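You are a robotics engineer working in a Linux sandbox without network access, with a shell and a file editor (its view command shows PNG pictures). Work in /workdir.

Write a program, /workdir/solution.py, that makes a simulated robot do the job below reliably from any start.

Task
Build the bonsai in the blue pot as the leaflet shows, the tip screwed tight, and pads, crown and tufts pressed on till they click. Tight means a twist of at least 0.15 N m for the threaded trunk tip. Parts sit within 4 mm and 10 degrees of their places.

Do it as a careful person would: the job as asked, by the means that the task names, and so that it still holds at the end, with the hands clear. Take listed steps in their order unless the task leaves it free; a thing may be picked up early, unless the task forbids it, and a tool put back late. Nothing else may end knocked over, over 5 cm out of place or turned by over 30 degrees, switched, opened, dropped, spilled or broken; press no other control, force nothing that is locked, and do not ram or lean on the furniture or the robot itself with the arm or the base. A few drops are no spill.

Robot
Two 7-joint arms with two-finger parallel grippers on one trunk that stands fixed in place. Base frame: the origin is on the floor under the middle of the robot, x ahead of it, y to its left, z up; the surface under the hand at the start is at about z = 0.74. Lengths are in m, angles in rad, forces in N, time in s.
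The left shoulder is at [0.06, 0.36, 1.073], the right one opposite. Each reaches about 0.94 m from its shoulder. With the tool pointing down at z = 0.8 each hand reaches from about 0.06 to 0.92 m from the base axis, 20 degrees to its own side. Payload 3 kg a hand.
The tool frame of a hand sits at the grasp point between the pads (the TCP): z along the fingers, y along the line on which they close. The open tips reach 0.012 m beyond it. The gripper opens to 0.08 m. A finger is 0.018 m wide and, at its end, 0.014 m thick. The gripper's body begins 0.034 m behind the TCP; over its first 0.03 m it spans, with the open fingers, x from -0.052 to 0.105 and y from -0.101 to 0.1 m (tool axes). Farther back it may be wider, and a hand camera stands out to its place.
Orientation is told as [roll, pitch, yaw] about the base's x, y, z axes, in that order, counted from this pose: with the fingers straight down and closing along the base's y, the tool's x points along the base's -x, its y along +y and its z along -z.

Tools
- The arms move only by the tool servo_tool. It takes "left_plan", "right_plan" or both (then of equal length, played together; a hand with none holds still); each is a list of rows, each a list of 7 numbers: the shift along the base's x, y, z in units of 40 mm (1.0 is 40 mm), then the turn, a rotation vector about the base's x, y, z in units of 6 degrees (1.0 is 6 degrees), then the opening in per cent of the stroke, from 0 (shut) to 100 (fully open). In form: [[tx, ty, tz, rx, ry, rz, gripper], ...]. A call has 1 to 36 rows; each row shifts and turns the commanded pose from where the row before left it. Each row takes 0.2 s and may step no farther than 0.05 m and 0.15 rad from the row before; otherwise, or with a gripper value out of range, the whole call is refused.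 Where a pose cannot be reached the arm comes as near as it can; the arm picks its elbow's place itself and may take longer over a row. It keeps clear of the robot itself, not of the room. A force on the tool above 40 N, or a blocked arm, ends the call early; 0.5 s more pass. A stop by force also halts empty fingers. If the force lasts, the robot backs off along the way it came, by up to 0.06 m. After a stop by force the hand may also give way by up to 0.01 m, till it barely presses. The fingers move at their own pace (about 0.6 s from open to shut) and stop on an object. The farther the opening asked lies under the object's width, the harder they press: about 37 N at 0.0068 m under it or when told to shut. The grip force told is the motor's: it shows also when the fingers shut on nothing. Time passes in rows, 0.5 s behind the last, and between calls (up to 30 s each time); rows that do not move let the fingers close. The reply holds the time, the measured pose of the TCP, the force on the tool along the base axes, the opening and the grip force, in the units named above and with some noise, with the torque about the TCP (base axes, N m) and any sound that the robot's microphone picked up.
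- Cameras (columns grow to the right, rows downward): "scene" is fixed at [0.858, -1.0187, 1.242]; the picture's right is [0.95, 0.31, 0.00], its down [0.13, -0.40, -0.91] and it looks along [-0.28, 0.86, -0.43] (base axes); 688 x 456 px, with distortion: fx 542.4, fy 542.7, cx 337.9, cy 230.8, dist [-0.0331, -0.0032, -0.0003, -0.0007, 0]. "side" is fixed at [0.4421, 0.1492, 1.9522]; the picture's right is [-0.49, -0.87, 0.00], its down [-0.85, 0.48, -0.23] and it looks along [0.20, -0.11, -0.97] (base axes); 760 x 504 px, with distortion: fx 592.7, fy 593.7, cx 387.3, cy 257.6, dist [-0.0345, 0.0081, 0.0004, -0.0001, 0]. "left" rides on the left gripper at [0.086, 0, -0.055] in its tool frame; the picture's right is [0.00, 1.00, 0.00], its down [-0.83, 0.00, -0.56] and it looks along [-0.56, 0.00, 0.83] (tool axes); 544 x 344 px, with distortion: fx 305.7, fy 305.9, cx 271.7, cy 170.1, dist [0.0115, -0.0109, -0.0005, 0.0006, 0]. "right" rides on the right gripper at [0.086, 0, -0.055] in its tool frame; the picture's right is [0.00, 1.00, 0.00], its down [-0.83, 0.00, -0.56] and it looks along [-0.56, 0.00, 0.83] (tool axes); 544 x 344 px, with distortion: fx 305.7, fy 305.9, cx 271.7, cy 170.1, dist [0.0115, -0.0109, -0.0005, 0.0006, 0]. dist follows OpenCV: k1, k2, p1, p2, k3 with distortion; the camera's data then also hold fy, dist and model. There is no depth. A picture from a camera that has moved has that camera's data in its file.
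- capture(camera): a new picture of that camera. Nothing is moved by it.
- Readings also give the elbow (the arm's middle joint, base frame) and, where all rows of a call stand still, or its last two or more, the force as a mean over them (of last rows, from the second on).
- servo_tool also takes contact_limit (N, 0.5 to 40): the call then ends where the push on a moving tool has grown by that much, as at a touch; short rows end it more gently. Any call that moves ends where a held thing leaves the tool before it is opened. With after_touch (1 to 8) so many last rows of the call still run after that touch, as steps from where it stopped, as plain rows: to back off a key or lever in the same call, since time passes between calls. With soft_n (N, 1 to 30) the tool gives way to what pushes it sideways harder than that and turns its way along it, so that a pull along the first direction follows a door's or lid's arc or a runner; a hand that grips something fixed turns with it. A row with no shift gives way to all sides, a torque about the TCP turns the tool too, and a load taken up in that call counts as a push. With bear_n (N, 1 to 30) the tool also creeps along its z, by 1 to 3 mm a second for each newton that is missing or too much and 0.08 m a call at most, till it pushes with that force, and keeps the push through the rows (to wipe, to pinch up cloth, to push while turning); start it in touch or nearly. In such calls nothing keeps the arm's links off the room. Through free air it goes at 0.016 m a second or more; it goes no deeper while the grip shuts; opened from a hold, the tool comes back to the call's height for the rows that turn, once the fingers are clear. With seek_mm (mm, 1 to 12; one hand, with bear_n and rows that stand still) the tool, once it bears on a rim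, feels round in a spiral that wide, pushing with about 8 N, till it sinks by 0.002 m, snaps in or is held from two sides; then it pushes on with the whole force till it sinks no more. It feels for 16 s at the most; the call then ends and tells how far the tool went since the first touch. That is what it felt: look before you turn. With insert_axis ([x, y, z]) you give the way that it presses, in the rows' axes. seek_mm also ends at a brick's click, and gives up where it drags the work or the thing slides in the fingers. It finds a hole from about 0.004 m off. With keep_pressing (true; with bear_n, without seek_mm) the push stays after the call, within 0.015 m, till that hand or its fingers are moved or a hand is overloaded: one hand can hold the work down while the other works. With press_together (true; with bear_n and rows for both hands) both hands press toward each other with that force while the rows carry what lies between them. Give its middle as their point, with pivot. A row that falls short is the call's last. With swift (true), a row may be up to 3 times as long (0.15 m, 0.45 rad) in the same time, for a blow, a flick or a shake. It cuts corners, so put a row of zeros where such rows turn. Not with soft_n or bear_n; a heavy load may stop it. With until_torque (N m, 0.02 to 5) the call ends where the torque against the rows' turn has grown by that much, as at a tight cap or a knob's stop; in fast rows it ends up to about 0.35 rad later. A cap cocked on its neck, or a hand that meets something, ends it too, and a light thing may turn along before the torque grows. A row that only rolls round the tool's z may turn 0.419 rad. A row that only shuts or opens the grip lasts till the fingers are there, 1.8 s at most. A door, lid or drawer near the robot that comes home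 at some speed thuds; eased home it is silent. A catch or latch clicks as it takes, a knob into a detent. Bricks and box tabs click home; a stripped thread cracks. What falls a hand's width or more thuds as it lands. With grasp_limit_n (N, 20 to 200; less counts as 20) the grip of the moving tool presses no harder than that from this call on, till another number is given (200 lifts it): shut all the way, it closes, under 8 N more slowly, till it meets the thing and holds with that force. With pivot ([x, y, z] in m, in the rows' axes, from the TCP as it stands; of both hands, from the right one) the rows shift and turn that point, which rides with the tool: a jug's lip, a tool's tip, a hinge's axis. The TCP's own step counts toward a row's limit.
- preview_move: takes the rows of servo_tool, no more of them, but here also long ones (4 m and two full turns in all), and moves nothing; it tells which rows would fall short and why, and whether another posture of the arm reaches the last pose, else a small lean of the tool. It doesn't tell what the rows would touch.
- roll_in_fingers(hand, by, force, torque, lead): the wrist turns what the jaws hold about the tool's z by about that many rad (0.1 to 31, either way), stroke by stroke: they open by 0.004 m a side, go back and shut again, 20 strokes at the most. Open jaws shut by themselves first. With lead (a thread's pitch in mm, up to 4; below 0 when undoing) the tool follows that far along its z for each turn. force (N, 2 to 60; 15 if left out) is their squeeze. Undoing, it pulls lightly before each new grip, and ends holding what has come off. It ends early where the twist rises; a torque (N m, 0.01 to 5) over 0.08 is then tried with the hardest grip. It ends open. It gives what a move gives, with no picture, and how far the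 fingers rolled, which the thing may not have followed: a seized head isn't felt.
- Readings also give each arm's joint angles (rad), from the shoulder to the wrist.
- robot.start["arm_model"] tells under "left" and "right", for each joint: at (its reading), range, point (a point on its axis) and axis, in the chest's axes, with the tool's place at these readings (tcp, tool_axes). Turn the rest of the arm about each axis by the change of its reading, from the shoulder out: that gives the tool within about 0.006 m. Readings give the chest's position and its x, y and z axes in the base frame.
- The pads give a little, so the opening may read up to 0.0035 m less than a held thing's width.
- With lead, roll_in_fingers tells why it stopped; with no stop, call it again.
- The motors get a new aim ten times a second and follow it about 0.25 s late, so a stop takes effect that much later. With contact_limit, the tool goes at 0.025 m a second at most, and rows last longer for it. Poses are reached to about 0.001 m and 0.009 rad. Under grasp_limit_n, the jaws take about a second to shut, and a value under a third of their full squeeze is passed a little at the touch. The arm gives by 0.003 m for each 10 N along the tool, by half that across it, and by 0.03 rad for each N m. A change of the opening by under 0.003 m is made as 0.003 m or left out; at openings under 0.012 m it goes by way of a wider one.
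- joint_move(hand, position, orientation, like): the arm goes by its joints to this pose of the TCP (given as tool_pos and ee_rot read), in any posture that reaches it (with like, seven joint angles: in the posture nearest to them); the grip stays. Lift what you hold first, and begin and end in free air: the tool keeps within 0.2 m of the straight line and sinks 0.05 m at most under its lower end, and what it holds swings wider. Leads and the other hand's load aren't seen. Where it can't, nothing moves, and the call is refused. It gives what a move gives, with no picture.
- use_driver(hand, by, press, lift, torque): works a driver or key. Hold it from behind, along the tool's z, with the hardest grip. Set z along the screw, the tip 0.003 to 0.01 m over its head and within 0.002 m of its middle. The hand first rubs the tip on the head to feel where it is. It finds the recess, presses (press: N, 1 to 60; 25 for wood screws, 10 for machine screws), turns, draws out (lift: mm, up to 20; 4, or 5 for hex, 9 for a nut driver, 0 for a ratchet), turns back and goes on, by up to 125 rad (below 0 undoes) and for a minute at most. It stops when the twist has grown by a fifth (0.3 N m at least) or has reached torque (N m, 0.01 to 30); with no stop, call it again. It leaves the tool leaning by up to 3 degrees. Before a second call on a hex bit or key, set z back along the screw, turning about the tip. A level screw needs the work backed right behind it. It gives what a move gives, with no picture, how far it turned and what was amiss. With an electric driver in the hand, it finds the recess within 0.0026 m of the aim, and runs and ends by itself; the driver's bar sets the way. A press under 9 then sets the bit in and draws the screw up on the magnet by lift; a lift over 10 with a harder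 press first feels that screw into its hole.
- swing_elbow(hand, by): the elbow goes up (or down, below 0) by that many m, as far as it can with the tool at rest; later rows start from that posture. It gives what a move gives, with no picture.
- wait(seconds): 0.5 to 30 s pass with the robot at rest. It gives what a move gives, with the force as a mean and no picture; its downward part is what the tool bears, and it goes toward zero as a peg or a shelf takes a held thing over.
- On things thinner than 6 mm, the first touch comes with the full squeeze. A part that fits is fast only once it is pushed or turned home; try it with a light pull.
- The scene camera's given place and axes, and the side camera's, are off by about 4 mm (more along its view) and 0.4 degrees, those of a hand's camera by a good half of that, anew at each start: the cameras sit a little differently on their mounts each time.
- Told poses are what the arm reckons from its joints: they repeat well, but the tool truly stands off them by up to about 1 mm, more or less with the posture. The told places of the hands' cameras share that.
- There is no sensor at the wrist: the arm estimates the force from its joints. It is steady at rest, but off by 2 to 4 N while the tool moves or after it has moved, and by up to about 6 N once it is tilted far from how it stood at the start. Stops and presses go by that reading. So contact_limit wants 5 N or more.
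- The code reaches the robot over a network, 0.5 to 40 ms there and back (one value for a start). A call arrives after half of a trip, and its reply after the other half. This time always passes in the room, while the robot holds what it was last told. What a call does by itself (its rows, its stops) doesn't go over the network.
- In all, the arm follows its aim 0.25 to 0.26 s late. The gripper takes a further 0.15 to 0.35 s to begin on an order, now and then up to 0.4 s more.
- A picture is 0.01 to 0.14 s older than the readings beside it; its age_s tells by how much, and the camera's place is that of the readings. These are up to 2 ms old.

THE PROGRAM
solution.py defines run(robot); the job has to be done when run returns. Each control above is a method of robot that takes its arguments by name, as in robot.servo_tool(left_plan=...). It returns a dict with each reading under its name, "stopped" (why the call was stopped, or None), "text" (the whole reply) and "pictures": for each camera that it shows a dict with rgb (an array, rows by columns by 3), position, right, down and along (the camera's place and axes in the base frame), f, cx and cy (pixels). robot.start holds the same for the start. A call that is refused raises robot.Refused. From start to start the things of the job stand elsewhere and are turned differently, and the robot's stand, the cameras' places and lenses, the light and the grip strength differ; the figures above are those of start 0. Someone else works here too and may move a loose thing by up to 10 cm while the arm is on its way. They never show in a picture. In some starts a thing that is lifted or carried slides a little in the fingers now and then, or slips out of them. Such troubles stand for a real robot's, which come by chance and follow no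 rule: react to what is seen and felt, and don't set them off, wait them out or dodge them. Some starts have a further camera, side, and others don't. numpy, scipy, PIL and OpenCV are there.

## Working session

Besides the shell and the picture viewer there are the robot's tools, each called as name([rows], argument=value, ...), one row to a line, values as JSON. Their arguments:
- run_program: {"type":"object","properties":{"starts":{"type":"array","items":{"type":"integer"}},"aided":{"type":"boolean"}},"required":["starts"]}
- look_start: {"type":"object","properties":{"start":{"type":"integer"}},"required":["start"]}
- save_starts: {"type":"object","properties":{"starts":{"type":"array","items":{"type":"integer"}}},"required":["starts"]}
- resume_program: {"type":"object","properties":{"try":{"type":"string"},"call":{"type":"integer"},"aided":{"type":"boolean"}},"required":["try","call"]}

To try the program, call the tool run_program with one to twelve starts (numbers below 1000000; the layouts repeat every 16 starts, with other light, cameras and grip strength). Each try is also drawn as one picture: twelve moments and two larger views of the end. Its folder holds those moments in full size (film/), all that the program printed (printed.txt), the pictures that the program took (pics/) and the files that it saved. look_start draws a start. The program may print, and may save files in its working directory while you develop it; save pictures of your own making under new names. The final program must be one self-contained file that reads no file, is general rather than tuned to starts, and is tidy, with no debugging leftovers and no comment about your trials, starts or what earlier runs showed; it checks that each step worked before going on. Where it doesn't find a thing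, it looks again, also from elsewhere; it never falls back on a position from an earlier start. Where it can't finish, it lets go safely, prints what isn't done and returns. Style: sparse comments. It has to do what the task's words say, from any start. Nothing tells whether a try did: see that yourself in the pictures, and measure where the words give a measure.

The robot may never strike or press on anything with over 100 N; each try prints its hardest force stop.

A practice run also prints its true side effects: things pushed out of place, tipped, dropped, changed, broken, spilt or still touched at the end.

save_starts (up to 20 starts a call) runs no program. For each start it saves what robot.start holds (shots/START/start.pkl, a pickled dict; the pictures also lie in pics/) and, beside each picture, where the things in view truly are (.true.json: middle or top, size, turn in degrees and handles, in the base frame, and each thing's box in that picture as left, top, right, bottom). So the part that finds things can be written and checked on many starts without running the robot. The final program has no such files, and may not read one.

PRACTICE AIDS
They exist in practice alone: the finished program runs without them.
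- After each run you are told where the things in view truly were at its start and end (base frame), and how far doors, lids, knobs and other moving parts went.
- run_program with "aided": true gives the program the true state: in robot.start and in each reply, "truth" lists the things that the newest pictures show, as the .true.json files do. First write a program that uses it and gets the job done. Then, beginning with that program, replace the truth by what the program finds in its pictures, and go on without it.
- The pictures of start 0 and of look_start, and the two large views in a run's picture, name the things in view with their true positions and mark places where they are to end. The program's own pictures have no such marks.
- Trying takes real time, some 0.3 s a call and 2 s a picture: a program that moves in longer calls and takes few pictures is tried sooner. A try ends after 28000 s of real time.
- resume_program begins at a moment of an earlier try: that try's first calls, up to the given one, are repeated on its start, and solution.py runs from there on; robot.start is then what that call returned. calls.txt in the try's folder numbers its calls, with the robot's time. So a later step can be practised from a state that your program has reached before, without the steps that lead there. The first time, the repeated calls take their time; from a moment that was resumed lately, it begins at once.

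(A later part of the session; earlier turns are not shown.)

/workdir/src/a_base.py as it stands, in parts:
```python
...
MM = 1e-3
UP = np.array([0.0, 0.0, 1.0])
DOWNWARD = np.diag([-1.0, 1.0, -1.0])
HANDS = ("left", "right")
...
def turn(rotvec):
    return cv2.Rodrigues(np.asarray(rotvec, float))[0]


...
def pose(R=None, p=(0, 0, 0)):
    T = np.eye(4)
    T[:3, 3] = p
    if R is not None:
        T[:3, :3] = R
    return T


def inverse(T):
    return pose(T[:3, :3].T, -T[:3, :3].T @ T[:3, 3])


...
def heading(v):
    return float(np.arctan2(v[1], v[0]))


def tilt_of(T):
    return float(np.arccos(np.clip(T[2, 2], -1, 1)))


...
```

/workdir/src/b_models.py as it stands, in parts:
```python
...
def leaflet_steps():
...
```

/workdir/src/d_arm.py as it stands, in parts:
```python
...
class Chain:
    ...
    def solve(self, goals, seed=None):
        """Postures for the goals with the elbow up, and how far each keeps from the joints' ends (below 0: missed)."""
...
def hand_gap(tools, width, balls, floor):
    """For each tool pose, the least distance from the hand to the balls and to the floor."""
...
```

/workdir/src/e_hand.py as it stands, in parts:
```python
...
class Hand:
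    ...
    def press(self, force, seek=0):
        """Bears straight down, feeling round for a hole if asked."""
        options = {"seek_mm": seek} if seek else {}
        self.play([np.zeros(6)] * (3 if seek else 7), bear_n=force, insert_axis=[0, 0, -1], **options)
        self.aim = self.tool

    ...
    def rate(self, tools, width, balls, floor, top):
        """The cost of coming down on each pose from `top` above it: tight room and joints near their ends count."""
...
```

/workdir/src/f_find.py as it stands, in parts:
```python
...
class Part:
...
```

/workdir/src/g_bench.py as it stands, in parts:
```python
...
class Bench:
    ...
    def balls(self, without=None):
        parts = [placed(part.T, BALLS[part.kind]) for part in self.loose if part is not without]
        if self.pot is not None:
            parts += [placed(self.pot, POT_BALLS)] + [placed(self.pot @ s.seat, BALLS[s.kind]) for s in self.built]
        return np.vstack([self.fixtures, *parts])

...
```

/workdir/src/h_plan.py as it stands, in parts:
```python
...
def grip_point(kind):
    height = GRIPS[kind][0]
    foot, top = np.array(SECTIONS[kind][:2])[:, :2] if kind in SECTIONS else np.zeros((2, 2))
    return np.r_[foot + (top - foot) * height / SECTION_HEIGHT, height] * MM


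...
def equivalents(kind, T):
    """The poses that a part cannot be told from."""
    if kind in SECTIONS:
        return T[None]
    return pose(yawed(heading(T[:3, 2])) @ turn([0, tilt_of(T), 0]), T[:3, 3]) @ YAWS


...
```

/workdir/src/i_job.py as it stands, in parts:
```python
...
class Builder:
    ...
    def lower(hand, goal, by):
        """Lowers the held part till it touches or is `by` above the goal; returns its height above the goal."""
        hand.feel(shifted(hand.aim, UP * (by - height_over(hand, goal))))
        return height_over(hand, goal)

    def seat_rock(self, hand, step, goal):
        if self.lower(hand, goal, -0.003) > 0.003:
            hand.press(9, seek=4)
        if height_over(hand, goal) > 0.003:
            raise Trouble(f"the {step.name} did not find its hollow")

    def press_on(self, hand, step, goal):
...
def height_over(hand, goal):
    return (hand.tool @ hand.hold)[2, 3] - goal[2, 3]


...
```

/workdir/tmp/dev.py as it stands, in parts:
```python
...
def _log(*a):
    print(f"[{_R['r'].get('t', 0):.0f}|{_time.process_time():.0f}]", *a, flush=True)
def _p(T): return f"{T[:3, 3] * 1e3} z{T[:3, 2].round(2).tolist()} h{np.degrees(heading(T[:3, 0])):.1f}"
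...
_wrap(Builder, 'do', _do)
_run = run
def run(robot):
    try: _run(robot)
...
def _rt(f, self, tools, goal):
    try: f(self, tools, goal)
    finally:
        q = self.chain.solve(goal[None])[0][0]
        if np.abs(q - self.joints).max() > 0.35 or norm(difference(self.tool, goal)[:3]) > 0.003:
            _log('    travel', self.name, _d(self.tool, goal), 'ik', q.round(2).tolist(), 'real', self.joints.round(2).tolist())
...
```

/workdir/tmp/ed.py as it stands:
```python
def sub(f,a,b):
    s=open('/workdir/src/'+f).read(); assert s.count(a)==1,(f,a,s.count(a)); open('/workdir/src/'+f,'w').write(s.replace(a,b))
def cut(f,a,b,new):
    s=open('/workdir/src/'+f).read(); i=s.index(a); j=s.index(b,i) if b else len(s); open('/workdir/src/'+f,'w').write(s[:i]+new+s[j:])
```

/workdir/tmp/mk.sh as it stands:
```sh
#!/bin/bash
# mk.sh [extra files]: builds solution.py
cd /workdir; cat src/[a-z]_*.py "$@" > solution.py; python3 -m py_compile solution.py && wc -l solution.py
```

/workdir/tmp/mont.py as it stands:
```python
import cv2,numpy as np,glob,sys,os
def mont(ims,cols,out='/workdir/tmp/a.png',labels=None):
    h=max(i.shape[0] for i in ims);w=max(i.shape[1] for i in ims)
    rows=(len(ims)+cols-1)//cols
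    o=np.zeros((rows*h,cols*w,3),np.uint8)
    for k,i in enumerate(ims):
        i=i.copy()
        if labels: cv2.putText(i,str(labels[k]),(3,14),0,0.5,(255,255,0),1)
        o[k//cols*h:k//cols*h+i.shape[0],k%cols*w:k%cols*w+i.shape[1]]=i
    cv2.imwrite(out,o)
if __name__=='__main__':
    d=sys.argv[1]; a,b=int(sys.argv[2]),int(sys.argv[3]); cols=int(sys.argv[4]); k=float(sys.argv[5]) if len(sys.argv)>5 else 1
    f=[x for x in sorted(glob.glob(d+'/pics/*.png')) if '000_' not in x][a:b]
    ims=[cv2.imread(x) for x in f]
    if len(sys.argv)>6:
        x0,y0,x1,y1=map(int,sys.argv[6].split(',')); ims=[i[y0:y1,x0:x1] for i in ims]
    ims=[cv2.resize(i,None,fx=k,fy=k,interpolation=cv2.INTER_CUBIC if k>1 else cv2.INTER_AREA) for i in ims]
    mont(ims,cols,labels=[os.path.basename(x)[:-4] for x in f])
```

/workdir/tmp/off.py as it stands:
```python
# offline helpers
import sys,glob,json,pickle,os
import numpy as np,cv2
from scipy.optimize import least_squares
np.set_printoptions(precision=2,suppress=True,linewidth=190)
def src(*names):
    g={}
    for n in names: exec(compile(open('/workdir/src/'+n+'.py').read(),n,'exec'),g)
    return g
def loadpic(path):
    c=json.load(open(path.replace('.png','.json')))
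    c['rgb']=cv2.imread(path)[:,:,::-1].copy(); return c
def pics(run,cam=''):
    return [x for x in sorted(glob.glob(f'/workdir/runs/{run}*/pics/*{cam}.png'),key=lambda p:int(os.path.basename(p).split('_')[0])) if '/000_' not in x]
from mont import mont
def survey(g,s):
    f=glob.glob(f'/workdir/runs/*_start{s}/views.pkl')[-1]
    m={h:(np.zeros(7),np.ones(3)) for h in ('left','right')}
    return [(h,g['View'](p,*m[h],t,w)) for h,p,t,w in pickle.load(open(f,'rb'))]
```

```bash
cd /workdir; grep -v travel runs/019_start0/printed.txt | head -48 | cut -c1-200 | grep -v "part \|loose"; cd tmp; cat > p1.py <<'EOF'
from off import *
g=src('a_base','b_models','c_view','d_arm','e_hand','f_find','g_bench','h_plan'); globals().update(g)
def load(run):
    d,start=pickle.load(open(glob.glob(f'/workdir/runs/{run}*/bench.pkl')[-1],'rb'))
    b=Bench(); b.__dict__.update(d); b.loose=[Part(*p) for p in d['loose']]
    start['pictures']=pickle.load(open('/workdir/shots/0/start.pkl','rb'))['pictures']
    class R: pass
    R.start=start; rd=dict(start)
    return b,[Hand(R,n,rd) for n in HANDS]
if __name__=='__main__':
  b,hands=load('019'); steps=leaflet_steps()
  part=[p for p in b.loose if p.kind=='tuft' and p.T[0,3]>.8][0]; balls=b.balls(part)
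  print(b.leaflet)
  for lean in (0,-15,-30,-45,15,28):
    R=turn([0,np.radians(lean),0])@DOWNWARD; hold=pose(R,UP*5*MM-R@(grip_point('tuft')+UP*4.5*MM))
    tools=equivalents('tuft',part.T)@inverse(hold)
    gap,h=hand_gap(tools,.039,balls,b.floor)
    print(lean,h[0]*1e3,'gap',(gap*1e3).round().astype(int).tolist())
    for hand in hands:
        q,s=hand.chain.solve(tools); print('    ',hand.name,(s*100).round().astype(int).tolist())
EOF
python3 p1.py
```

```text
[90|8] pot [720.8 -34.2 741.2] z[-0.0, -0.0, 1.0] h-78.3 mounts [array([ 0.6, -0.4, -0.8, -4.1, -0.9, -0.1, -0.2]), array([-1. ,  0.2,  0.1,  1. ,  5.7, -2.5,  5.3])]
[90|8] == large rock
[90|9] plan large rock right cost 0.21 lean -0 c 9.5 drop 0 from [582.6  53.  762.7] z[0.0, 0.0, -1.0] h-0.2 to [ 700.9 -105.9  800.1] z[0.0, 0.0, -1.0] h-122.9
[114|9]   took large rock w 0.0342 hold vs plan [ 0.  -0.8  0.5]mm [-0.3  0.2  0. ]deg
[121|10]    hold [23] [-1.3  2.1 -0.4]mm [ 0.1  0.5 -0. ]deg share 0.98 n65
[121|10]    seat [23] [-0.4  0.1  0.5]mm [ 0. -0.  0.]deg share 0.96 n625
[122|10]    seat [23, 24] [-0.1 -0.3  0.7]mm [ 0.1 -0.  -0. ]deg share 0.98 n1259
[123|10]     right stopped: stopped in row 6 (right hand): the force on the tool changed by as muc | heard None F [-0.2, -2.1, 1.8] []
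[125|10]   lowered to 5.3 (asked -3) off [-0.4 -0.4  5.3]mm [-0.   0.1 -0.1]deg F [-0.2, -2.1, 1.8] w 0.0336
[125|10]     right stopped: stopped in row 3 (right hand): it sank and bears again, or is held fro | heard None F [1.4, -1.8, 1.1] [(' first touch', [-0.0031, -0.0022, 0.0001])]
[131|10]   pressed 9 seek 4 off [-3.4 -2.3  1.1]mm [ 0.7 -0.5  0. ]deg F [1.4, -1.8, 1.1] w 0.0336
[134|10] == medium rock
[134|11] plan medium rock right cost 0.35 lean -0 c 7.0 drop 0 from [597.6 -25.  761.2] z[-0.0, -0.0, -1.0] h-151.1 to [ 762.7 -101.1  798.7] z[0.0, 0.0, -1.0] h-80.0
[148|12]   took medium rock w 0.0253 hold vs plan [ 0.1 -0.   0.1]mm [-0.3 -0.   0. ]deg
[153|12]    hold [27] [-1.7  0.  -0.7]mm [-0.1  0.6 -0. ]deg share 0.95 n59
[153|12]    seat [27] [-0.9 -0.6  0.5]mm [ 0.   0.  -0.8]deg share 0.96 n561
[155|12]    seat [27, 28] [ 0.  -0.2  0.6]mm [ 0.  0. -0.]deg share 0.92 n1052
[160|12]   lowered to -0.4 (asked -3) off [ 0.2  0.1 -0.4]mm [0.2 0.1 0.1]deg F [-0.4, -1.9, 4.9] w 0.0253
[163|12] == small rock
[163|16] plan small rock left cost 0.68 lean -0 c 4.5 drop 0 from [512.  -66.  761.7] z[-0.0, -0.0, -1.0] h-173.6 to [670.3  28.7 799.2] z[0.0, 0.0, -1.0] h140.0
[189|16]   took small rock w 0.0192 hold vs plan [-0.5 -0.2 -0.1]mm [ 0.4 -0.2 -0.2]deg
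[192|16]    hold [31] [ 0.6 -0.1  0.1]mm [-0.  -0.1  0. ]deg share 1.00 n46
[192|16]    seat [31] [ 0.4 -0.4 -0.1]mm [ 0.  -0.  -0.1]deg share 0.95 n529
[195|16]    seat [31, 32] [ 0.1  0.1 -0. ]mm [ 0. -0. -0.]deg share 0.95 n1061
[198|16]   lowered to -0.1 (asked -3) off [ 0.6 -0.3 -0.1]mm [ 0.1 -0.1  0.3]deg F [-0.9, 0.5, 4.7] w 0.0189
[201|16] == tuft
[201|17] plan tuft left cost 0.49 lean -0 c 4.5 drop 0 from [ 580.  -190.   757.7] z[0.0, 0.0, -1.0] h160.0 to [685.1 -66.6 804. ] z[0.0, 0.0, -1.0] h80.0
[217|17]   took tuft w 0.0256 hold vs plan [-0.2 -0.1 -0.1]mm [0.3 0.  0. ]deg
[220|18]    hold [35] [0.4 0.  0.1]mm [ 0.  -0.1  0. ]deg share 1.00 n58
[220|18]    seat [35] [ 0.4 -0.  -0. ]mm [ 0.1 -0.1  0. ]deg share 0.92 n685
[222|18]    seat [35, 36] [-0.3 -0.1 -0.3]mm [ 0.1 -0.  -0. ]deg share 0.84 n1461
[223|18]     left stopped: stopped in row 7 (left hand): the force on the tool changed by as much | heard None F [1.4, 1.8, 0.1] []
[225|18]   lowered to 7.3 (asked -2) off [ 0.2 -0.2  7.3]mm [ 0.1  0.1 -0. ]deg F [1.4, 1.8, 0.1] w 0.0256
[225|18]     left stopped: stopped in row 3 (left hand): it sank and bears again, or is held from | heard snap F [1.6, 1.0, 0.6] [(' first touch', [-0.0004, 0.0008, -0.0071])]
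[228|18]   pressed 19 seek 4 off [0.1 0.8 0.1]mm [-0.2 -0.5 -0.1]deg F [1.6, 1.0, 0.6] w 0.0256
[231|18] == tuft
[231|22] no plan tuft
[231|26] no plan tuft
[231|30] no plan tuft
[[0.94 0.08 0.74]
 [1.1  0.08 1.02]
 [0.95 0.51 0.74]
 [1.11 0.51 1.02]]
0 6.49999999999995 gap [6, 5, 12, 13, 5, 5, 5, -1, -4, -3, -4, -1, 5, 5, 5, 5, 5, 9, 17, 18, 18, 13, 5, 5, 5, -1, -4, -3, -4, -1, 5, 5, 5, 5, 5, 6]
     left [-34, -34, -34, -34, -34, -34, -34, -34, -34, -34, -34, -34, -34, -34, -34, -34, -34, -34, -34, -34, -34, -34, -34, -34, -34, -34, -34, -34, -34, -34, -34, -34, -34, -34, -34, -34]
     right [-29, -29, -29, -29, -29, -29, -29, -29, -29, -29, -29, -29, -29, -29, -29, -29, -29, -29, -29, -29, -29, -29, -29, -29, -29, -29, -29, -29, -29, -29, -29, -29, -29, -29, -29, -29]
-15 4.279738287502499 gap [24, 23, 27, 24, 12, 6, 2, -1, -1, -4, -7, -7, -6, -1, -1, -1, -1, -1, 0, 0, 0, 0, -1, -1, -5, -7, -8, -4, -1, -1, 0, 0, 1, 5, 10, 19]
     left [-51, -49, -47, -44, -42, -39, -36, -34, -31, -28, -25, -21, -18, -16, -15, -14, -14, -15, -17, -19, -21, -25, -29, -31, -34, -37, -39, -42, -45, -47, -49, -51, -53, -53, -53, -52]
     right [-46, -47, -47, -47, -46, -45, -43, -41, -38, -36, -33, -30, -28, -24, -20, -16, -17, -15, -13, -12, -11, -11, -12, -14, -15, -17, -18, -21, -26, -29, -31, -34, -37, -39, -42, -44]
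-30 2.687822173508936 gap [29, 26, 33, 34, 19, 10, 1, -7, -8, -8, -8, -10, -9, -11, -8, -7, -9, -26, -39, -28, -13, -14, -10, -11, -9, -10, -8, -8, -7, -6, -7, -7, -2, 7, 15, 28]
     left [-72, -75, -74, -63, -52, -44, -40, -35, -29, -21, -14, -15, -11, -7, -4, -2, -2, -4, -7, -12, -19, -15, -22, -30, -35, -40, -45, -53, -66, -76, -74, -72, -69, -67, -66, -70]
     right [-70, -68, -67, -67, -69, -71, -70, -62, -52, -44, -39, -34, -28, -20, -17, -11, -4, 17, 30, 36, 38, 26, -4, -27, -8, -7, -14, -15, -24, -30, -36, -41, -47, -55, -64, -71]
-45 1.8327381104219498 gap [14, 18, 4, -5, 3, 13, 2, -7, -11, -10, -10, -10, -16, -18, -21, -17, -14, -30, -50, -32, -13, -17, -22, -19, -15, -11, -10, -11, -10, -11, -9, -8, -1, 9, 22, 11]
     left [-63, -94, -83, -84, -80, -56, -43, -36, -30, -18, -23, -9, 3, 5, -24, 14, 28, 27, 21, -1, -10, -24, -20, -31, -36, -44, -60, -83, -78, -93, -52, -58, -60, -62, -71, -67]
     right [-71, -60, -59, -58, -55, -63, -80, -69, -78, -64, -46, -37, -31, -19, -17, -5, 24, 36, 34, 36, 36, -16, 2, 26, 33, 15, -9, -13, -25, -33, -40, -51, -70, -76, -77, -69]
15 4.279738287502499 gap [-16, -13, -5, -4, -3, -4, -7, -7, -8, -4, -1, -1, 0, 0, 1, 5, 10, 19, 34, 36, 36, 24, 12, 6, 2, -1, -1, -4, -7, -7, -6, -6, -6, -3, -4, -13]
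     left [-17, -19, -21, -26, -29, -31, -34, -37, -39, -42, -45, -47, -49, -51, -53, -53, -53, -52, -51, -49, -47, -44, -42, -39, -36, -34, -31, -28, -25, -21, -18, -16, -15, -14, -15, -15]
     right [-13, -12, -11, -11, -12, -14, -15, -17, -18, -21, -26, -29, -31, -34, -37, -39, -42, -44, -46, -47, -47, -47, -46, -45, -43, -41, -38, -36, -33, -30, -28, -24, -20, -16, -17, -15]
28 2.8593870035216185 gap [-31, -24, -17, -15, -16, -13, -15, -10, -8, -6, -7, -5, -6, -6, -1, 7, 15, 28, 30, 28, 32, 12, 6, 6, 1, -7, -6, -7, -8, -10, -10, -10, -14, -15, -17, -22]
     left [-9, -13, -12, -16, -23, -30, -35, -40, -45, -51, -60, -69, -73, -70, -68, -69, -72, -74, -70, -73, -67, -57, -49, -44, -39, -34, -30, -27, -15, -14, -12, -9, -6, -5, -5, -7]
     right [24, 31, 33, 33, 29, 20, -1, -8, -14, -16, -24, -30, -35, -40, -45, -52, -59, -66, -71, -70, -68, -68, -69, -69, -64, -56, -49, -43, -38, -33, -28, -20, -15, -12, -6, 9]
```

```bash
cd /workdir/tmp; python3 - <<'EOF'
from ed import *
sub('i_job.py','''        if self.lower(hand, goal, -0.003) > 0.003:
            hand.press(9, seek=4)
''','''        self.lower(hand, goal, -0.003)
        for seek in (0, 3, 5):
            if height_over(hand, goal) > 0.0025:
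                hand.press(10, seek)
''')
s=open('dev.py').read()
s=s.replace('''*a, flush=True)''','''*a, flush=True, file=_LOG)''').replace('_R = {}\n','_R = {}\n_LOG = open("log.txt", "w")\n')
s=s.replace("_run = run\n","_print = print\ndef print(*a, **k):\n    _print(*a, **k)\n    if 'file' not in k: _print('!!!', *a, file=_LOG, flush=True)\n_run = run\n")
s=s.replace("max() > 0.35 or","max() > 0.8 or")
open('dev.py','w').write(s)
EOF
./mk.sh tmp/dev.py
```

```text
1635 solution.py
```

run_program(starts=[7])

```text
start 7: the program crashed; ended at 561 s after 304 calls; force stops 0; side effects: none; picture: runs/020_start7/film.png
truly, at the start (base frame, m): glazed pot middle [0.591, 0.015, 0.839], turned -89.0 degrees; large rock middle [0.396, 0.103, 0.76], turned -67.0 degrees; medium rock middle [0.449, 0.036, 0.755], turned -103.0 degrees; small rock middle [0.444, -0.059, 0.753], turned -47.0 degrees; thickest trunk section middle [0.446, 0.329, 0.768], turned -176.0 degrees; thick trunk section middle [0.419, 0.521, 0.759], turned 131.0 degrees; medium trunk section middle [0.415, 0.209, 0.767], turned -94.0 degrees; thin trunk section middle [0.678, 0.39, 0.759], turned 104.0 degrees; thinnest trunk section middle [0.539, 0.241, 0.768], turned 7.0 degrees; blossom tuft middle [0.385, -0.054, 0.75], turned -159.0 degrees; blossom tuft middle [0.754, 0.061, 0.75], turned 133.0 degrees; foliage pad middle [0.382, 0.023, 0.75], turned -76.0 degrees; foliage pad middle [0.411, -0.137, 0.75], turned -92.0 degrees; foliage pad middle [0.585, -0.2, 0.75], turned 57.0 degrees; foliage pad middle [0.748, -0.184, 0.75], turned 63.0 degrees; foliage pad middle [0.395, -0.392, 0.75], turned -96.0 degrees
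truly, at the end (base frame, m): glazed pot middle [0.59, 0.014, 0.839], turned -89.0 degrees; large rock middle [0.56, -0.052, 0.797], turned -81.0 degrees; medium rock middle [0.62, -0.061, 0.792], turned 144.0 degrees; small rock middle [0.554, 0.084, 0.79], turned -106.0 degrees; thickest trunk section middle [0.608, 0.068, 0.817], turned -88.0 degrees; thick trunk section middle [0.614, -0.021, 0.843], turned -88.0 degrees; medium trunk section middle [0.637, 0.025, 0.869], turned -88.0 degrees; thin trunk section middle [0.607, 0.045, 0.895], turned -87.0 degrees; thinnest trunk section middle [0.605, 0.002, 0.921], turned -88.0 degrees; blossom tuft middle [0.551, -0.011, 0.796], turned -169.0 degrees; blossom tuft middle [0.55, 0.049, 0.796], turned -66.0 degrees; foliage pad middle [0.382, 0.023, 0.75], turned -76.0 degrees; foliage pad middle [0.411, -0.137, 0.75], turned -92.0 degrees; foliage pad middle [0.585, -0.2, 0.75], turned 57.0 degrees; foliage pad middle [0.748, -0.184, 0.75], turned 63.0 degrees; foliage pad middle [0.395, -0.392, 0.75], turned -96.0 degrees
tip: no grasp takes the tip to its place
Traceback (most recent call last):
  File "solution.py", line 1620, in run
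    try: _run(robot)
         ~~~~^^^^^^^
  File "solution.py", line 1542, in run
    Builder(robot).build()
    ~~~~~~~~~~~~~~~~~~~~^^
  File "solution.py", line 1521, in build
    self.take_stock()
    ~~~~~~~~~~~~~~~^^
  File "solution.py", line 1558, in g
    return after(f, self, *a, **k)
  File "solution.py", line 1630, in _stock2
    f(self)
    ~^^^^^^
  File "solution.py", line 1558, in g
    return after(f, self, *a, **k)
  File "solution.py", line 1590, in _stock
    f(self); b = self.bench
    ~^^^^^^
  File "solution.py", line 1305, in take_stock
    bench.find_parts(views, {step.kind for step in self.steps if step not in bench.built})
    ~~~~~~~~~~~~~~~~^^^^^^^^^^^^^^^^^^^^^^^^^^^^^^^^^^^^^^^^^^^^^^^^^^^^^^^^^^^^^^^^^^^^^^
  File "solution.py", line 1133, in find_parts
    self.loose = find_parts(Grid(low - 0.005, high - 0.01), views, hidden, self.floor_at, wanted)
                 ~~~~~~~~~~^^^^^^^^^^^^^^^^^^^^^^^^^^^^^^^^^^^^^^^^^^^^^^^^^^^^^^^^^^^^^^^^^^^^^^
  File "solution.py", line 1018, in find_parts
    for name, colour in zip(names, grid.fuse(views, hidden, floor + 0.03, *names)):
                                   ~~~~~~~~~^^^^^^^^^^^^^^^^^^^^^^^^^^^^^^^^^^^^^
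  File "solution.py", line 857, in fuse
    total += [weight * view.sample(uv, view.layer(name)) for name in names]
ValueError: operands could not be broadcast together with shapes (0,280,510) (0,) (0,280,510)
```

```bash
cd /workdir; cat runs/020_start7/log.txt | cut -c1-190 | grep -v "part \|loose\|force on the tool" | sed -n '1p;18,120p'
```

```text
[78|6]     travel left [ 0.1 -0.6  0. ]mm [-0.1 -0.1  0.1]deg ik [1.84, 0.51, -1.16, 2.35, 0.17, 0.14, -2.47] real [0.57, 0.2, 0.04, 2.25, -1.12, 0.38, -1.54]
[168|13] == small rock
[168|17] plan small rock left cost 0.68 lean -0 c 4.5 drop 0 from [442.7 -57.8 763. ] z[-0.0, -0.0, -1.0] h-171.0 to [552.2  86.3 800.5] z[0.0, 0.0, -1.0] h130.0
[190|17]   took small rock w 0.0208 hold vs plan [ 0.1 -0.   0.1]mm [-0.3  0.   0.3]deg
[194|18]    hold [31] [0.5 0.5 0.1]mm [ 0.1 -0.1  0. ]deg share 1.00 n53
[194|18]    seat [31] [ 0.2  0.4 -0.3]mm [-0.  0. -0.]deg share 0.94 n539
[196|18]    seat [31, 32] [ 0.1  0.  -0. ]mm [-0. -0. -0.]deg share 0.91 n1081
[198|18]   lowered to 5.2 (asked -3) off [-0.2  0.   5.2]mm [ 0.1 -0.   0.3]deg F [-1.0, 0.6, 0.7] w 0.0208
[200|18]   pressed 10 seek 0 off [-0.4  0.5 -0.9]mm [ 0.  -0.   0.2]deg F [-2.4, 1.8, 6.5] w 0.0208
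[204|18] == tuft
[204|18] plan tuft left cost 0.29 lean -0 c 7.0 drop 0 from [385.  -52.5 756.5] z[0.0, 0.0, -1.0] h70.0 to [550.9  -9.3 802.8] z[-0.0, 0.0, -1.0] h60.0
[218|18]   took tuft w 0.0259 hold vs plan [ 0.4  0.2 -0.3]mm [ 0.1  0.2 -0. ]deg
[221|19]    hold [35] [ 1.2 -0.2  0.4]mm [ 0.  -0.2  0. ]deg share 0.93 n59
[221|19]    seat [35] [-0.3 -0.1 -0.6]mm [-0.  0. -0.]deg share 0.77 n657
[223|19]    seat [35, 36] [ 0.1 -0.  -0.8]mm [-0.  0. -0.]deg share 0.76 n1291
[225|19]   lowered to 8.9 (asked -2) off [0.7 0.1 8.9]mm [ 0.1  0.1 -0. ]deg F [-0.3, -0.4, -0.3] w 0.0259
[225|19]     left stopped: stopped in row 3 (left hand): it sank and bears again, or is held from | heard snap F [0.0, -0.7, 0.6] [(' first touch', [0.0007, 0.0016, -0.0086])]
[229|19]   pressed 19 seek 4 off [1.4 1.8 0. ]mm [ 0.  -0.2  0.1]deg F [0.0, -0.7, 0.6] w 0.0259
[232|19] == tuft
[232|20] plan tuft left cost 0.74 lean -15 c 4.6 drop 0 from [753.1  63.6 758.9] z[-0.13, -0.22, -0.97] h-120.0 to [548.2  49.8 805.2] z[0.2, 0.17, -0.97] h40.0
[253|20]   took tuft w 0.0254 hold vs plan [ 0.1  0.1 -0.2]mm [ 0.2  0.2 -0. ]deg
[264|22]    hold [39] [ 1.1 -0.2  0.4]mm [-0.  -0.3 -0. ]deg share 0.95 n61
[264|22]    seat [39] [ 0.3 -0.5 -0.3]mm [-0.   0.2  0.3]deg share 0.90 n771
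[266|22]    seat [39, 40] [ 0.2  0.3 -0.6]mm [-0.1  0.2  0. ]deg share 0.87 n1468
[271|22]   lowered to 0.9 (asked -2) off [0.6 0.4 0.9]mm [-0.3  0.1  0.5]deg F [-0.6, 0.8, 0.9] w 0.0254
[271|22]     left stopped: None | heard snap F [-5.3, 7.8, 19.3] []
[273|22]   pressed 19 seek 0 off [ 0.7  0.7 -0.3]mm [-0.3  0.1  0.5]deg F [-5.3, 7.8, 19.3] w 0.0254
[276|22] == red section
[276|22] plan red left cost 1.60 lean -41 c 9.5 drop 42 from [405.2 329.3 766.9] z[-0.62, -0.16, -0.77] h-165.2 to [605.9  27.6 815.9] z[0.13, -0.64, -0.75] h-78.3
[294|23]   took red w 0.0393 hold vs plan [-0.3 -0.1  0.5]mm [-0.   0.2  0.2]deg
[298|23]    hold [43] [ 0.9 -0.5  0.3]mm [0.5 0.6 0.4]deg share 0.74 n165
[298|23]    seat [43] [-2.7 -0.1 -0.1]mm [ 0.  -0.  -0.2]deg share 1.00 n219
[301|23]    seat [43, 44] [ 0.6 -0.2 -0. ]mm [ 0. -0. -0.]deg share 0.99 n504
[304|23]   lowered to 126.9 (asked 42) off [  1.   -0.5 126.9]mm [-0.1 -0.2  0.1]deg F [2.1, -2.0, 1.6] w 0.0393
[313|23]   pressed 9 seek 3 off [ 1.6 -1.4 46.8]mm [ 0.8  1.7 -0.4]deg F [-0.6, -0.9, -0.1] w 0.0393
[314|23]   lowered to 41.6 (asked 42) off [ 1.6 -1.3 41.6]mm [ 0.8  1.7 -0.4]deg F [-1.7, -0.6, 2.0] w 0.0393
[319|23] == yellow section
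[319|24] plan yellow left cost 1.28 lean -41 c 7.0 drop 16 from [451.2 495.6 763.8] z[0.34, -0.67, -0.66] h-54.4 to [603.2  19.8 843.8] z[0.1, 0.65, -0.75] h81.4
[337|24]   took yellow w 0.0351 hold vs plan [-0.1  0.   0.4]mm [-0.  -0.  -0.1]deg
[348|24]    hold [47] [1.5 0.4 0. ]mm [-0.9  1.  -0. ]deg share 0.96 n150
[348|24]    seat [47] [ 1.3 -2.4 -0.3]mm [-0.  -0.   0.7]deg share 0.70 n286
[351|24]    seat [47, 48] [ 0.2  0.3 -0.5]mm [-0.  -0.   0.1]deg share 0.69 n663
[354|24]   lowered to 100.3 (asked 16) off [  0.1   1.7 100.3]mm [0.5 0.2 0.3]deg F [-1.3, 3.8, -0.4] w 0.0351
[367|24]   pressed 9 seek 3 off [ 0.2  1.6 23.9]mm [-0.1 -0.   0.3]deg F [0.3, 4.6, 1.8] w 0.0351
[368|24]   lowered to 16.7 (asked 16) off [ 0.5  1.7 16.7]mm [-0.1 -0.   0.3]deg F [-1.8, 6.0, 2.9] w 0.0351
[373|24] == blue section
[373|26] plan blue right cost 1.10 lean -0 c 9.5 drop 47 from [385.7 207.2 768.3] z[-0.06, 0.02, -1.0] h26.5 to [606.9  18.6 868.5] z[0.0, 0.0, -1.0] h32.2
[401|26]   took blue w 0.0321 hold vs plan [-0.4  0.2 -0.2]mm [0.2 0.  0. ]deg
[406|26]    hold [51] [0.  0.8 0.9]mm [-0.3  0.4  0.3]deg share 0.92 n607
[406|26]    seat [51] [ 1.   2.8 -0.1]mm [ 0.  -0.  -0.5]deg share 0.69 n427
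[408|26]    seat [51, 52] [-0.  -0.2  0.2]mm [ 0.1 -0.  -0.1]deg share 0.69 n1013
[411|26]   lowered to 73.7 (asked 47) off [-0.1 -1.  73.7]mm [ 0.2  0.1 -0.2]deg F [-0.5, -1.3, -0.4] w 0.0321
[411|26]     right stopped: stopped in row 3 (right hand): it sank and bears again, or is held fro | heard None F [3.2, 1.3, -0.3] [(' first touch', [-0.0001, -0.0012, 0.0])]
[431|26]   pressed 9 seek 3 off [-0.2 -2.  35.5]mm [ 0.2  0.1 -0.5]deg F [3.2, 1.3, -0.3] w 0.0321
[432|26]   lowered to 47.2 (asked 47) off [-0.2 -2.  47.2]mm [ 0.2  0.1 -0.5]deg F [0.6, -0.5, -0.9] w 0.0321
[436|26] == white section
[436|27] plan white left cost 0.96 lean -28 c 7.0 drop 15 from [671.2 411.8 760.2] z[0.35, -0.31, -0.89] h-46.0 to [609.2  22.6 896.5] z[-0.25, 0.4, -0.88] h121.6
[460|27]   took white w 0.03 hold vs plan [-0.3 -0.2 -0.4]mm [-0. -0.  0.]deg
[468|28]    hold [55] [ 1.2  0.4 -0. ]mm [ 0.1  0.9 -0.2]deg share 0.99 n361
[468|28]    seat [55] [-0.5 -2.4 -0.2]mm [-0.  -0.   0.3]deg share 0.66 n545
[470|28]    seat [55, 56] [-0.3  0.2 -0.4]mm [-0.1 -0.   0.1]deg share 0.67 n1140
[475|28]   lowered to 15.5 (asked 15) off [-0.1  0.6 15.5]mm [-0.1  0.1  0.1]deg F [-0.1, 3.2, 0.5] w 0.03
[479|28] == orange section
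[479|28] plan orange left cost 0.13 lean -0 c 9.5 drop 0 from [517.6 240.1 767.5] z[0.0, 0.01, -1.0] h-172.7 to [605.7  23.1 920.5] z[0.0, 0.0, -1.0] h92.0
[493|28]   took orange w 0.0268 hold vs plan [-0.1  0.4  0.2]mm [-0.1  0.1 -0.3]deg
[498|29]    hold [59] [1.  0.1 0. ]mm [-0.4 -0.1 -0. ]deg share 1.00 n114
[498|29]    seat [59] [-0.8  0.5  0. ]mm [-0.1  0.1 -0.1]deg share 0.73 n768
[500|29]    seat [59, 60] [ 0.2  0.1 -0.3]mm [-0.1  0.1  0. ]deg share 0.69 n1683
[503|29]   lowered to 22.4 (asked -2) off [ 0.8  0.8 22.4]mm [ 0.3 -0.   0.1]deg F [0.3, 1.0, 1.7] w 0.0268
[503|29]     left stopped: stopped in row 3 (left hand): it sank and bears again, or is held from | heard None F [-0.5, -0.8, 1.6] [(' first touch', [-0.0001, 0.0009, -0.0219])]
[506|29]   pressed 9 seek 3 off [0.6 1.5 0.1]mm [-0.7  0.2  0.1]deg F [-0.5, -0.8, 1.6] w 0.0268
[507|29]   lowered to 0.0 (asked -2) off [0.6 1.4 0. ]mm [-0.7  0.2  0.1]deg F [-0.9, -0.4, 4.0] w 0.0268
[511|29] == tip
[511|33] no plan tip
[511|37] no plan tip
[511|41] no plan tip
!!! tip: no grasp takes the tip to its place
```

```bash
cd /workdir/tmp; cat > p2.py <<'EOF'
from p1 import *
b,hands=load('020'); steps=leaflet_steps()
part=[p for p in b.loose if p.kind=='tip'][0]; b.loose=[p for p in b.loose if p.kind in('pad','crown','tip')]; b.built=steps[:10]
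balls=b.balls(part); print(part.T[:3,3]*1e3,np.degrees(tilt_of(part.T)),b.floor, np.degrees(heading(part.T[:3,2])))
for lean in (-75,-90,-105,75,90,105):
    R=turn([0,np.radians(lean),0])@DOWNWARD; hold=pose(R,UP*5*MM-R@(grip_point('tip')))
    tools=equivalents('tip',part.T)@inverse(hold)
    gap,h=hand_gap(tools,.039,balls,b.floor); k=h.argmax()
    print(lean,k,h[k]*1e3,'gap',gap[k]*1e3,[round(hand.rate(tools,.037,balls,b.floor,.11).min(),2) for hand in hands])
    tools=equivalents('tip',b.pot@steps[10].seat)@inverse(hold)
    gap,h=hand_gap(tools,.031,balls,b.floor); print('   gap',(gap*1e3).round().astype(int).tolist())
    for hand in hands:
        q,s=hand.chain.solve(tools); print('    ',hand.name,(s*100).round().astype(int).tolist(),hand.rate(tools,.031,balls,b.floor,.12).min())
EOF
python3 p2.py; python3 - <<'EOF'
import cv2,numpy as np
from mont import mont
ims=[]
for s in (0,3,5,9):
    im=cv2.imread(f'/workdir/shots/{s}/pics/000_left.png')
    ims.append(cv2.resize(im[200:,80:470],None,fx=1.6,fy=1.6,interpolation=cv2.INTER_CUBIC))
mont(ims,2)
EOF
```

```text
[716.83 110.84 759.53] 98.83319868744813 0.7425494015216235 87.31918722652112
-75 18 5.208055450460769 gap -28.064461124365366 [np.float64(inf), np.float64(inf)]
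   gap [1, -4, -2, -7, -5, -4, -4, -4, -5, -8, -3, -4, 0, 4, 4, 4, 4, 4, 4, 4, 4, 4, 4, 4, 1, -2, -2, -1, 4, 4, 4, 4, 4, 4, 4, 4]
     left [97, 106, 115, 107, 97, 81, 55, 13, -18, -39, -53, -54, -50, -40, -52, -54, -36, -26, -6, 43, 72, 93, 103, 112, 111, 100, 92, 77, 51, 23, -2, -11, -20, -29, 68, 89] 0.07708240961963338
     right [-21, -12, -2, 23, 52, 77, 100, 109, 114, 106, 96, 81, 55, 7, -20, -67, -54, -59, -55, -45, -53, -57, -57, -43, -61, -14, 28, 64, 87, 100, 109, 116, 106, 94, -38, -30] 0.07730170446843004
-90 18 7.074069435805352 gap -24.51015187199438 [np.float64(inf), np.float64(inf)]
   gap [-3, -6, -7, -11, -7, -8, -9, -8, -6, -10, -8, -6, -3, -2, -2, -2, 4, -2, -2, -2, 4, 4, 3, -2, -5, -13, -14, -10, -2, 0, 4, 4, 4, 4, 4, 4]
     left [98, 109, 104, 95, 84, 70, 39, -10, -61, -72, -44, -53, -46, -57, -54, -63, -58, -65, -18, 21, 60, 80, 91, 101, 109, 102, 88, 66, 42, 17, -3, -11, -19, -27, 57, 80] 0.07521261622099756
     right [-19, -11, -3, 16, 41, 65, 88, 108, 104, 95, 85, 72, 40, -10, -50, -53, -62, -64, -53, -62, -52, -49, -57, -76, -71, -25, -3, 51, 76, 88, 98, 106, 102, 81, -32, -27] 0.07508640067900191
-105 18 7.469836414178643 gap -15.442278533377573 [np.float64(inf), np.float64(inf)]
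   gap [-3, -8, -8, -10, -9, -9, -10, -10, -9, -10, -9, -9, -3, -5, -7, -5, -2, -5, -6, -17, -2, -6, -9, -10, -9, -13, -13, -9, -11, -10, -6, -4, 4, 4, 4, 3]
     left [94, 99, 91, 82, 71, 58, 26, -15, -37, -40, -42, -50, -56, -57, -59, -58, -52, -55, -23, 0, 51, 66, 78, 88, 96, 101, 83, 63, 41, 18, -2, -7, -7, -1, 54, 75] 0.0786564140685774
     right [-8, -7, -2, 17, 39, 61, 81, 99, 91, 82, 72, 58, 28, -15, -41, -64, -67, -69, -66, -62, -60, -56, -49, -44, -40, -26, -9, 41, 63, 75, 85, 94, 94, 75, 1, -3] 0.0771351552492266
75 0 5.208055450460769 gap -28.06446112436535 [np.float64(inf), np.float64(inf)]
   gap [-8, -8, 1, 4, 4, 4, 4, 4, 4, 4, 4, 4, 4, 4, 4, 4, 4, 4, 1, -4, -2, -7, -5, -4, -5, -4, -5, -8, -4, -4, 0, -9, -11, -8, 4, -5]
     left [-6, 43, 72, 93, 103, 112, 111, 100, 92, 77, 51, -16, -21, -22, -17, 13, 2, -7, -14, -19, -23, -27, -27, -25, -22, -15, -18, -61, -50, -53, -49, -44, -47, -47, -34, -26] 0.07687937792666948
     right [-46, -50, -53, -55, -44, -59, -54, -14, -12, -18, -21, -24, -28, -23, -18, -10, -2, 10, -18, -20, -19, -16, 51, 77, 100, 109, 114, 106, 97, 81, 55, 7, -20, -66, -47, -42] inf
90 0 7.074069435805352 gap -24.51015187199438 [np.float64(inf), np.float64(inf)]
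   gap [-9, -9, 0, 4, -1, -2, -2, -2, -2, -2, -2, 0, 4, 4, 4, 4, 4, 4, -3, -6, -7, -11, -7, -8, -9, -8, -7, -10, -8, -6, -3, -8, -12, -10, -4, -8]
     left [-18, 21, 60, 80, 91, 101, 109, 102, 88, 66, 42, -19, -36, -38, -20, 27, 17, 8, 0, -8, -15, -21, -27, -22, -13, -10, -55, -69, -49, -60, -58, -52, -49, -43, -51, -66] 0.07521261622099756
     right [-53, -55, -53, -66, -73, -71, -59, -25, -3, -14, -22, -26, -19, -12, -4, 5, 14, -12, -15, -37, -35, -29, -24, 65, 87, 107, 104, 95, 85, 72, 40, -10, -42, -75, -41, -48] inf
105 0 7.469836414178643 gap -15.442278533377559 [np.float64(inf), np.float64(inf)]
   gap [-10, -17, -2, -6, -9, -10, -9, -7, -7, -8, -11, -10, -6, -4, 3, 3, 4, 3, -3, -8, -8, -10, -9, -14, -18, -19, -14, -10, -9, -9, -3, -4, -13, -6, -2, -5]
     left [-23, 0, 51, 66, 78, 88, 96, 95, 83, 62, 41, -11, -49, -54, -13, 31, 28, 18, 9, 0, -9, -19, -28, -17, -1, -15, -39, -50, -53, -61, -58, -55, -51, -44, -63, -55] 0.732150471871169
     right [-55, -59, -61, -55, -49, -44, -36, -24, -9, -6, -21, -24, -14, -5, 5, 14, -16, -18, -16, -53, -49, -44, -49, -15, 80, 99, 91, 82, 72, 58, 28, -15, -33, -48, -43, -49] inf
```

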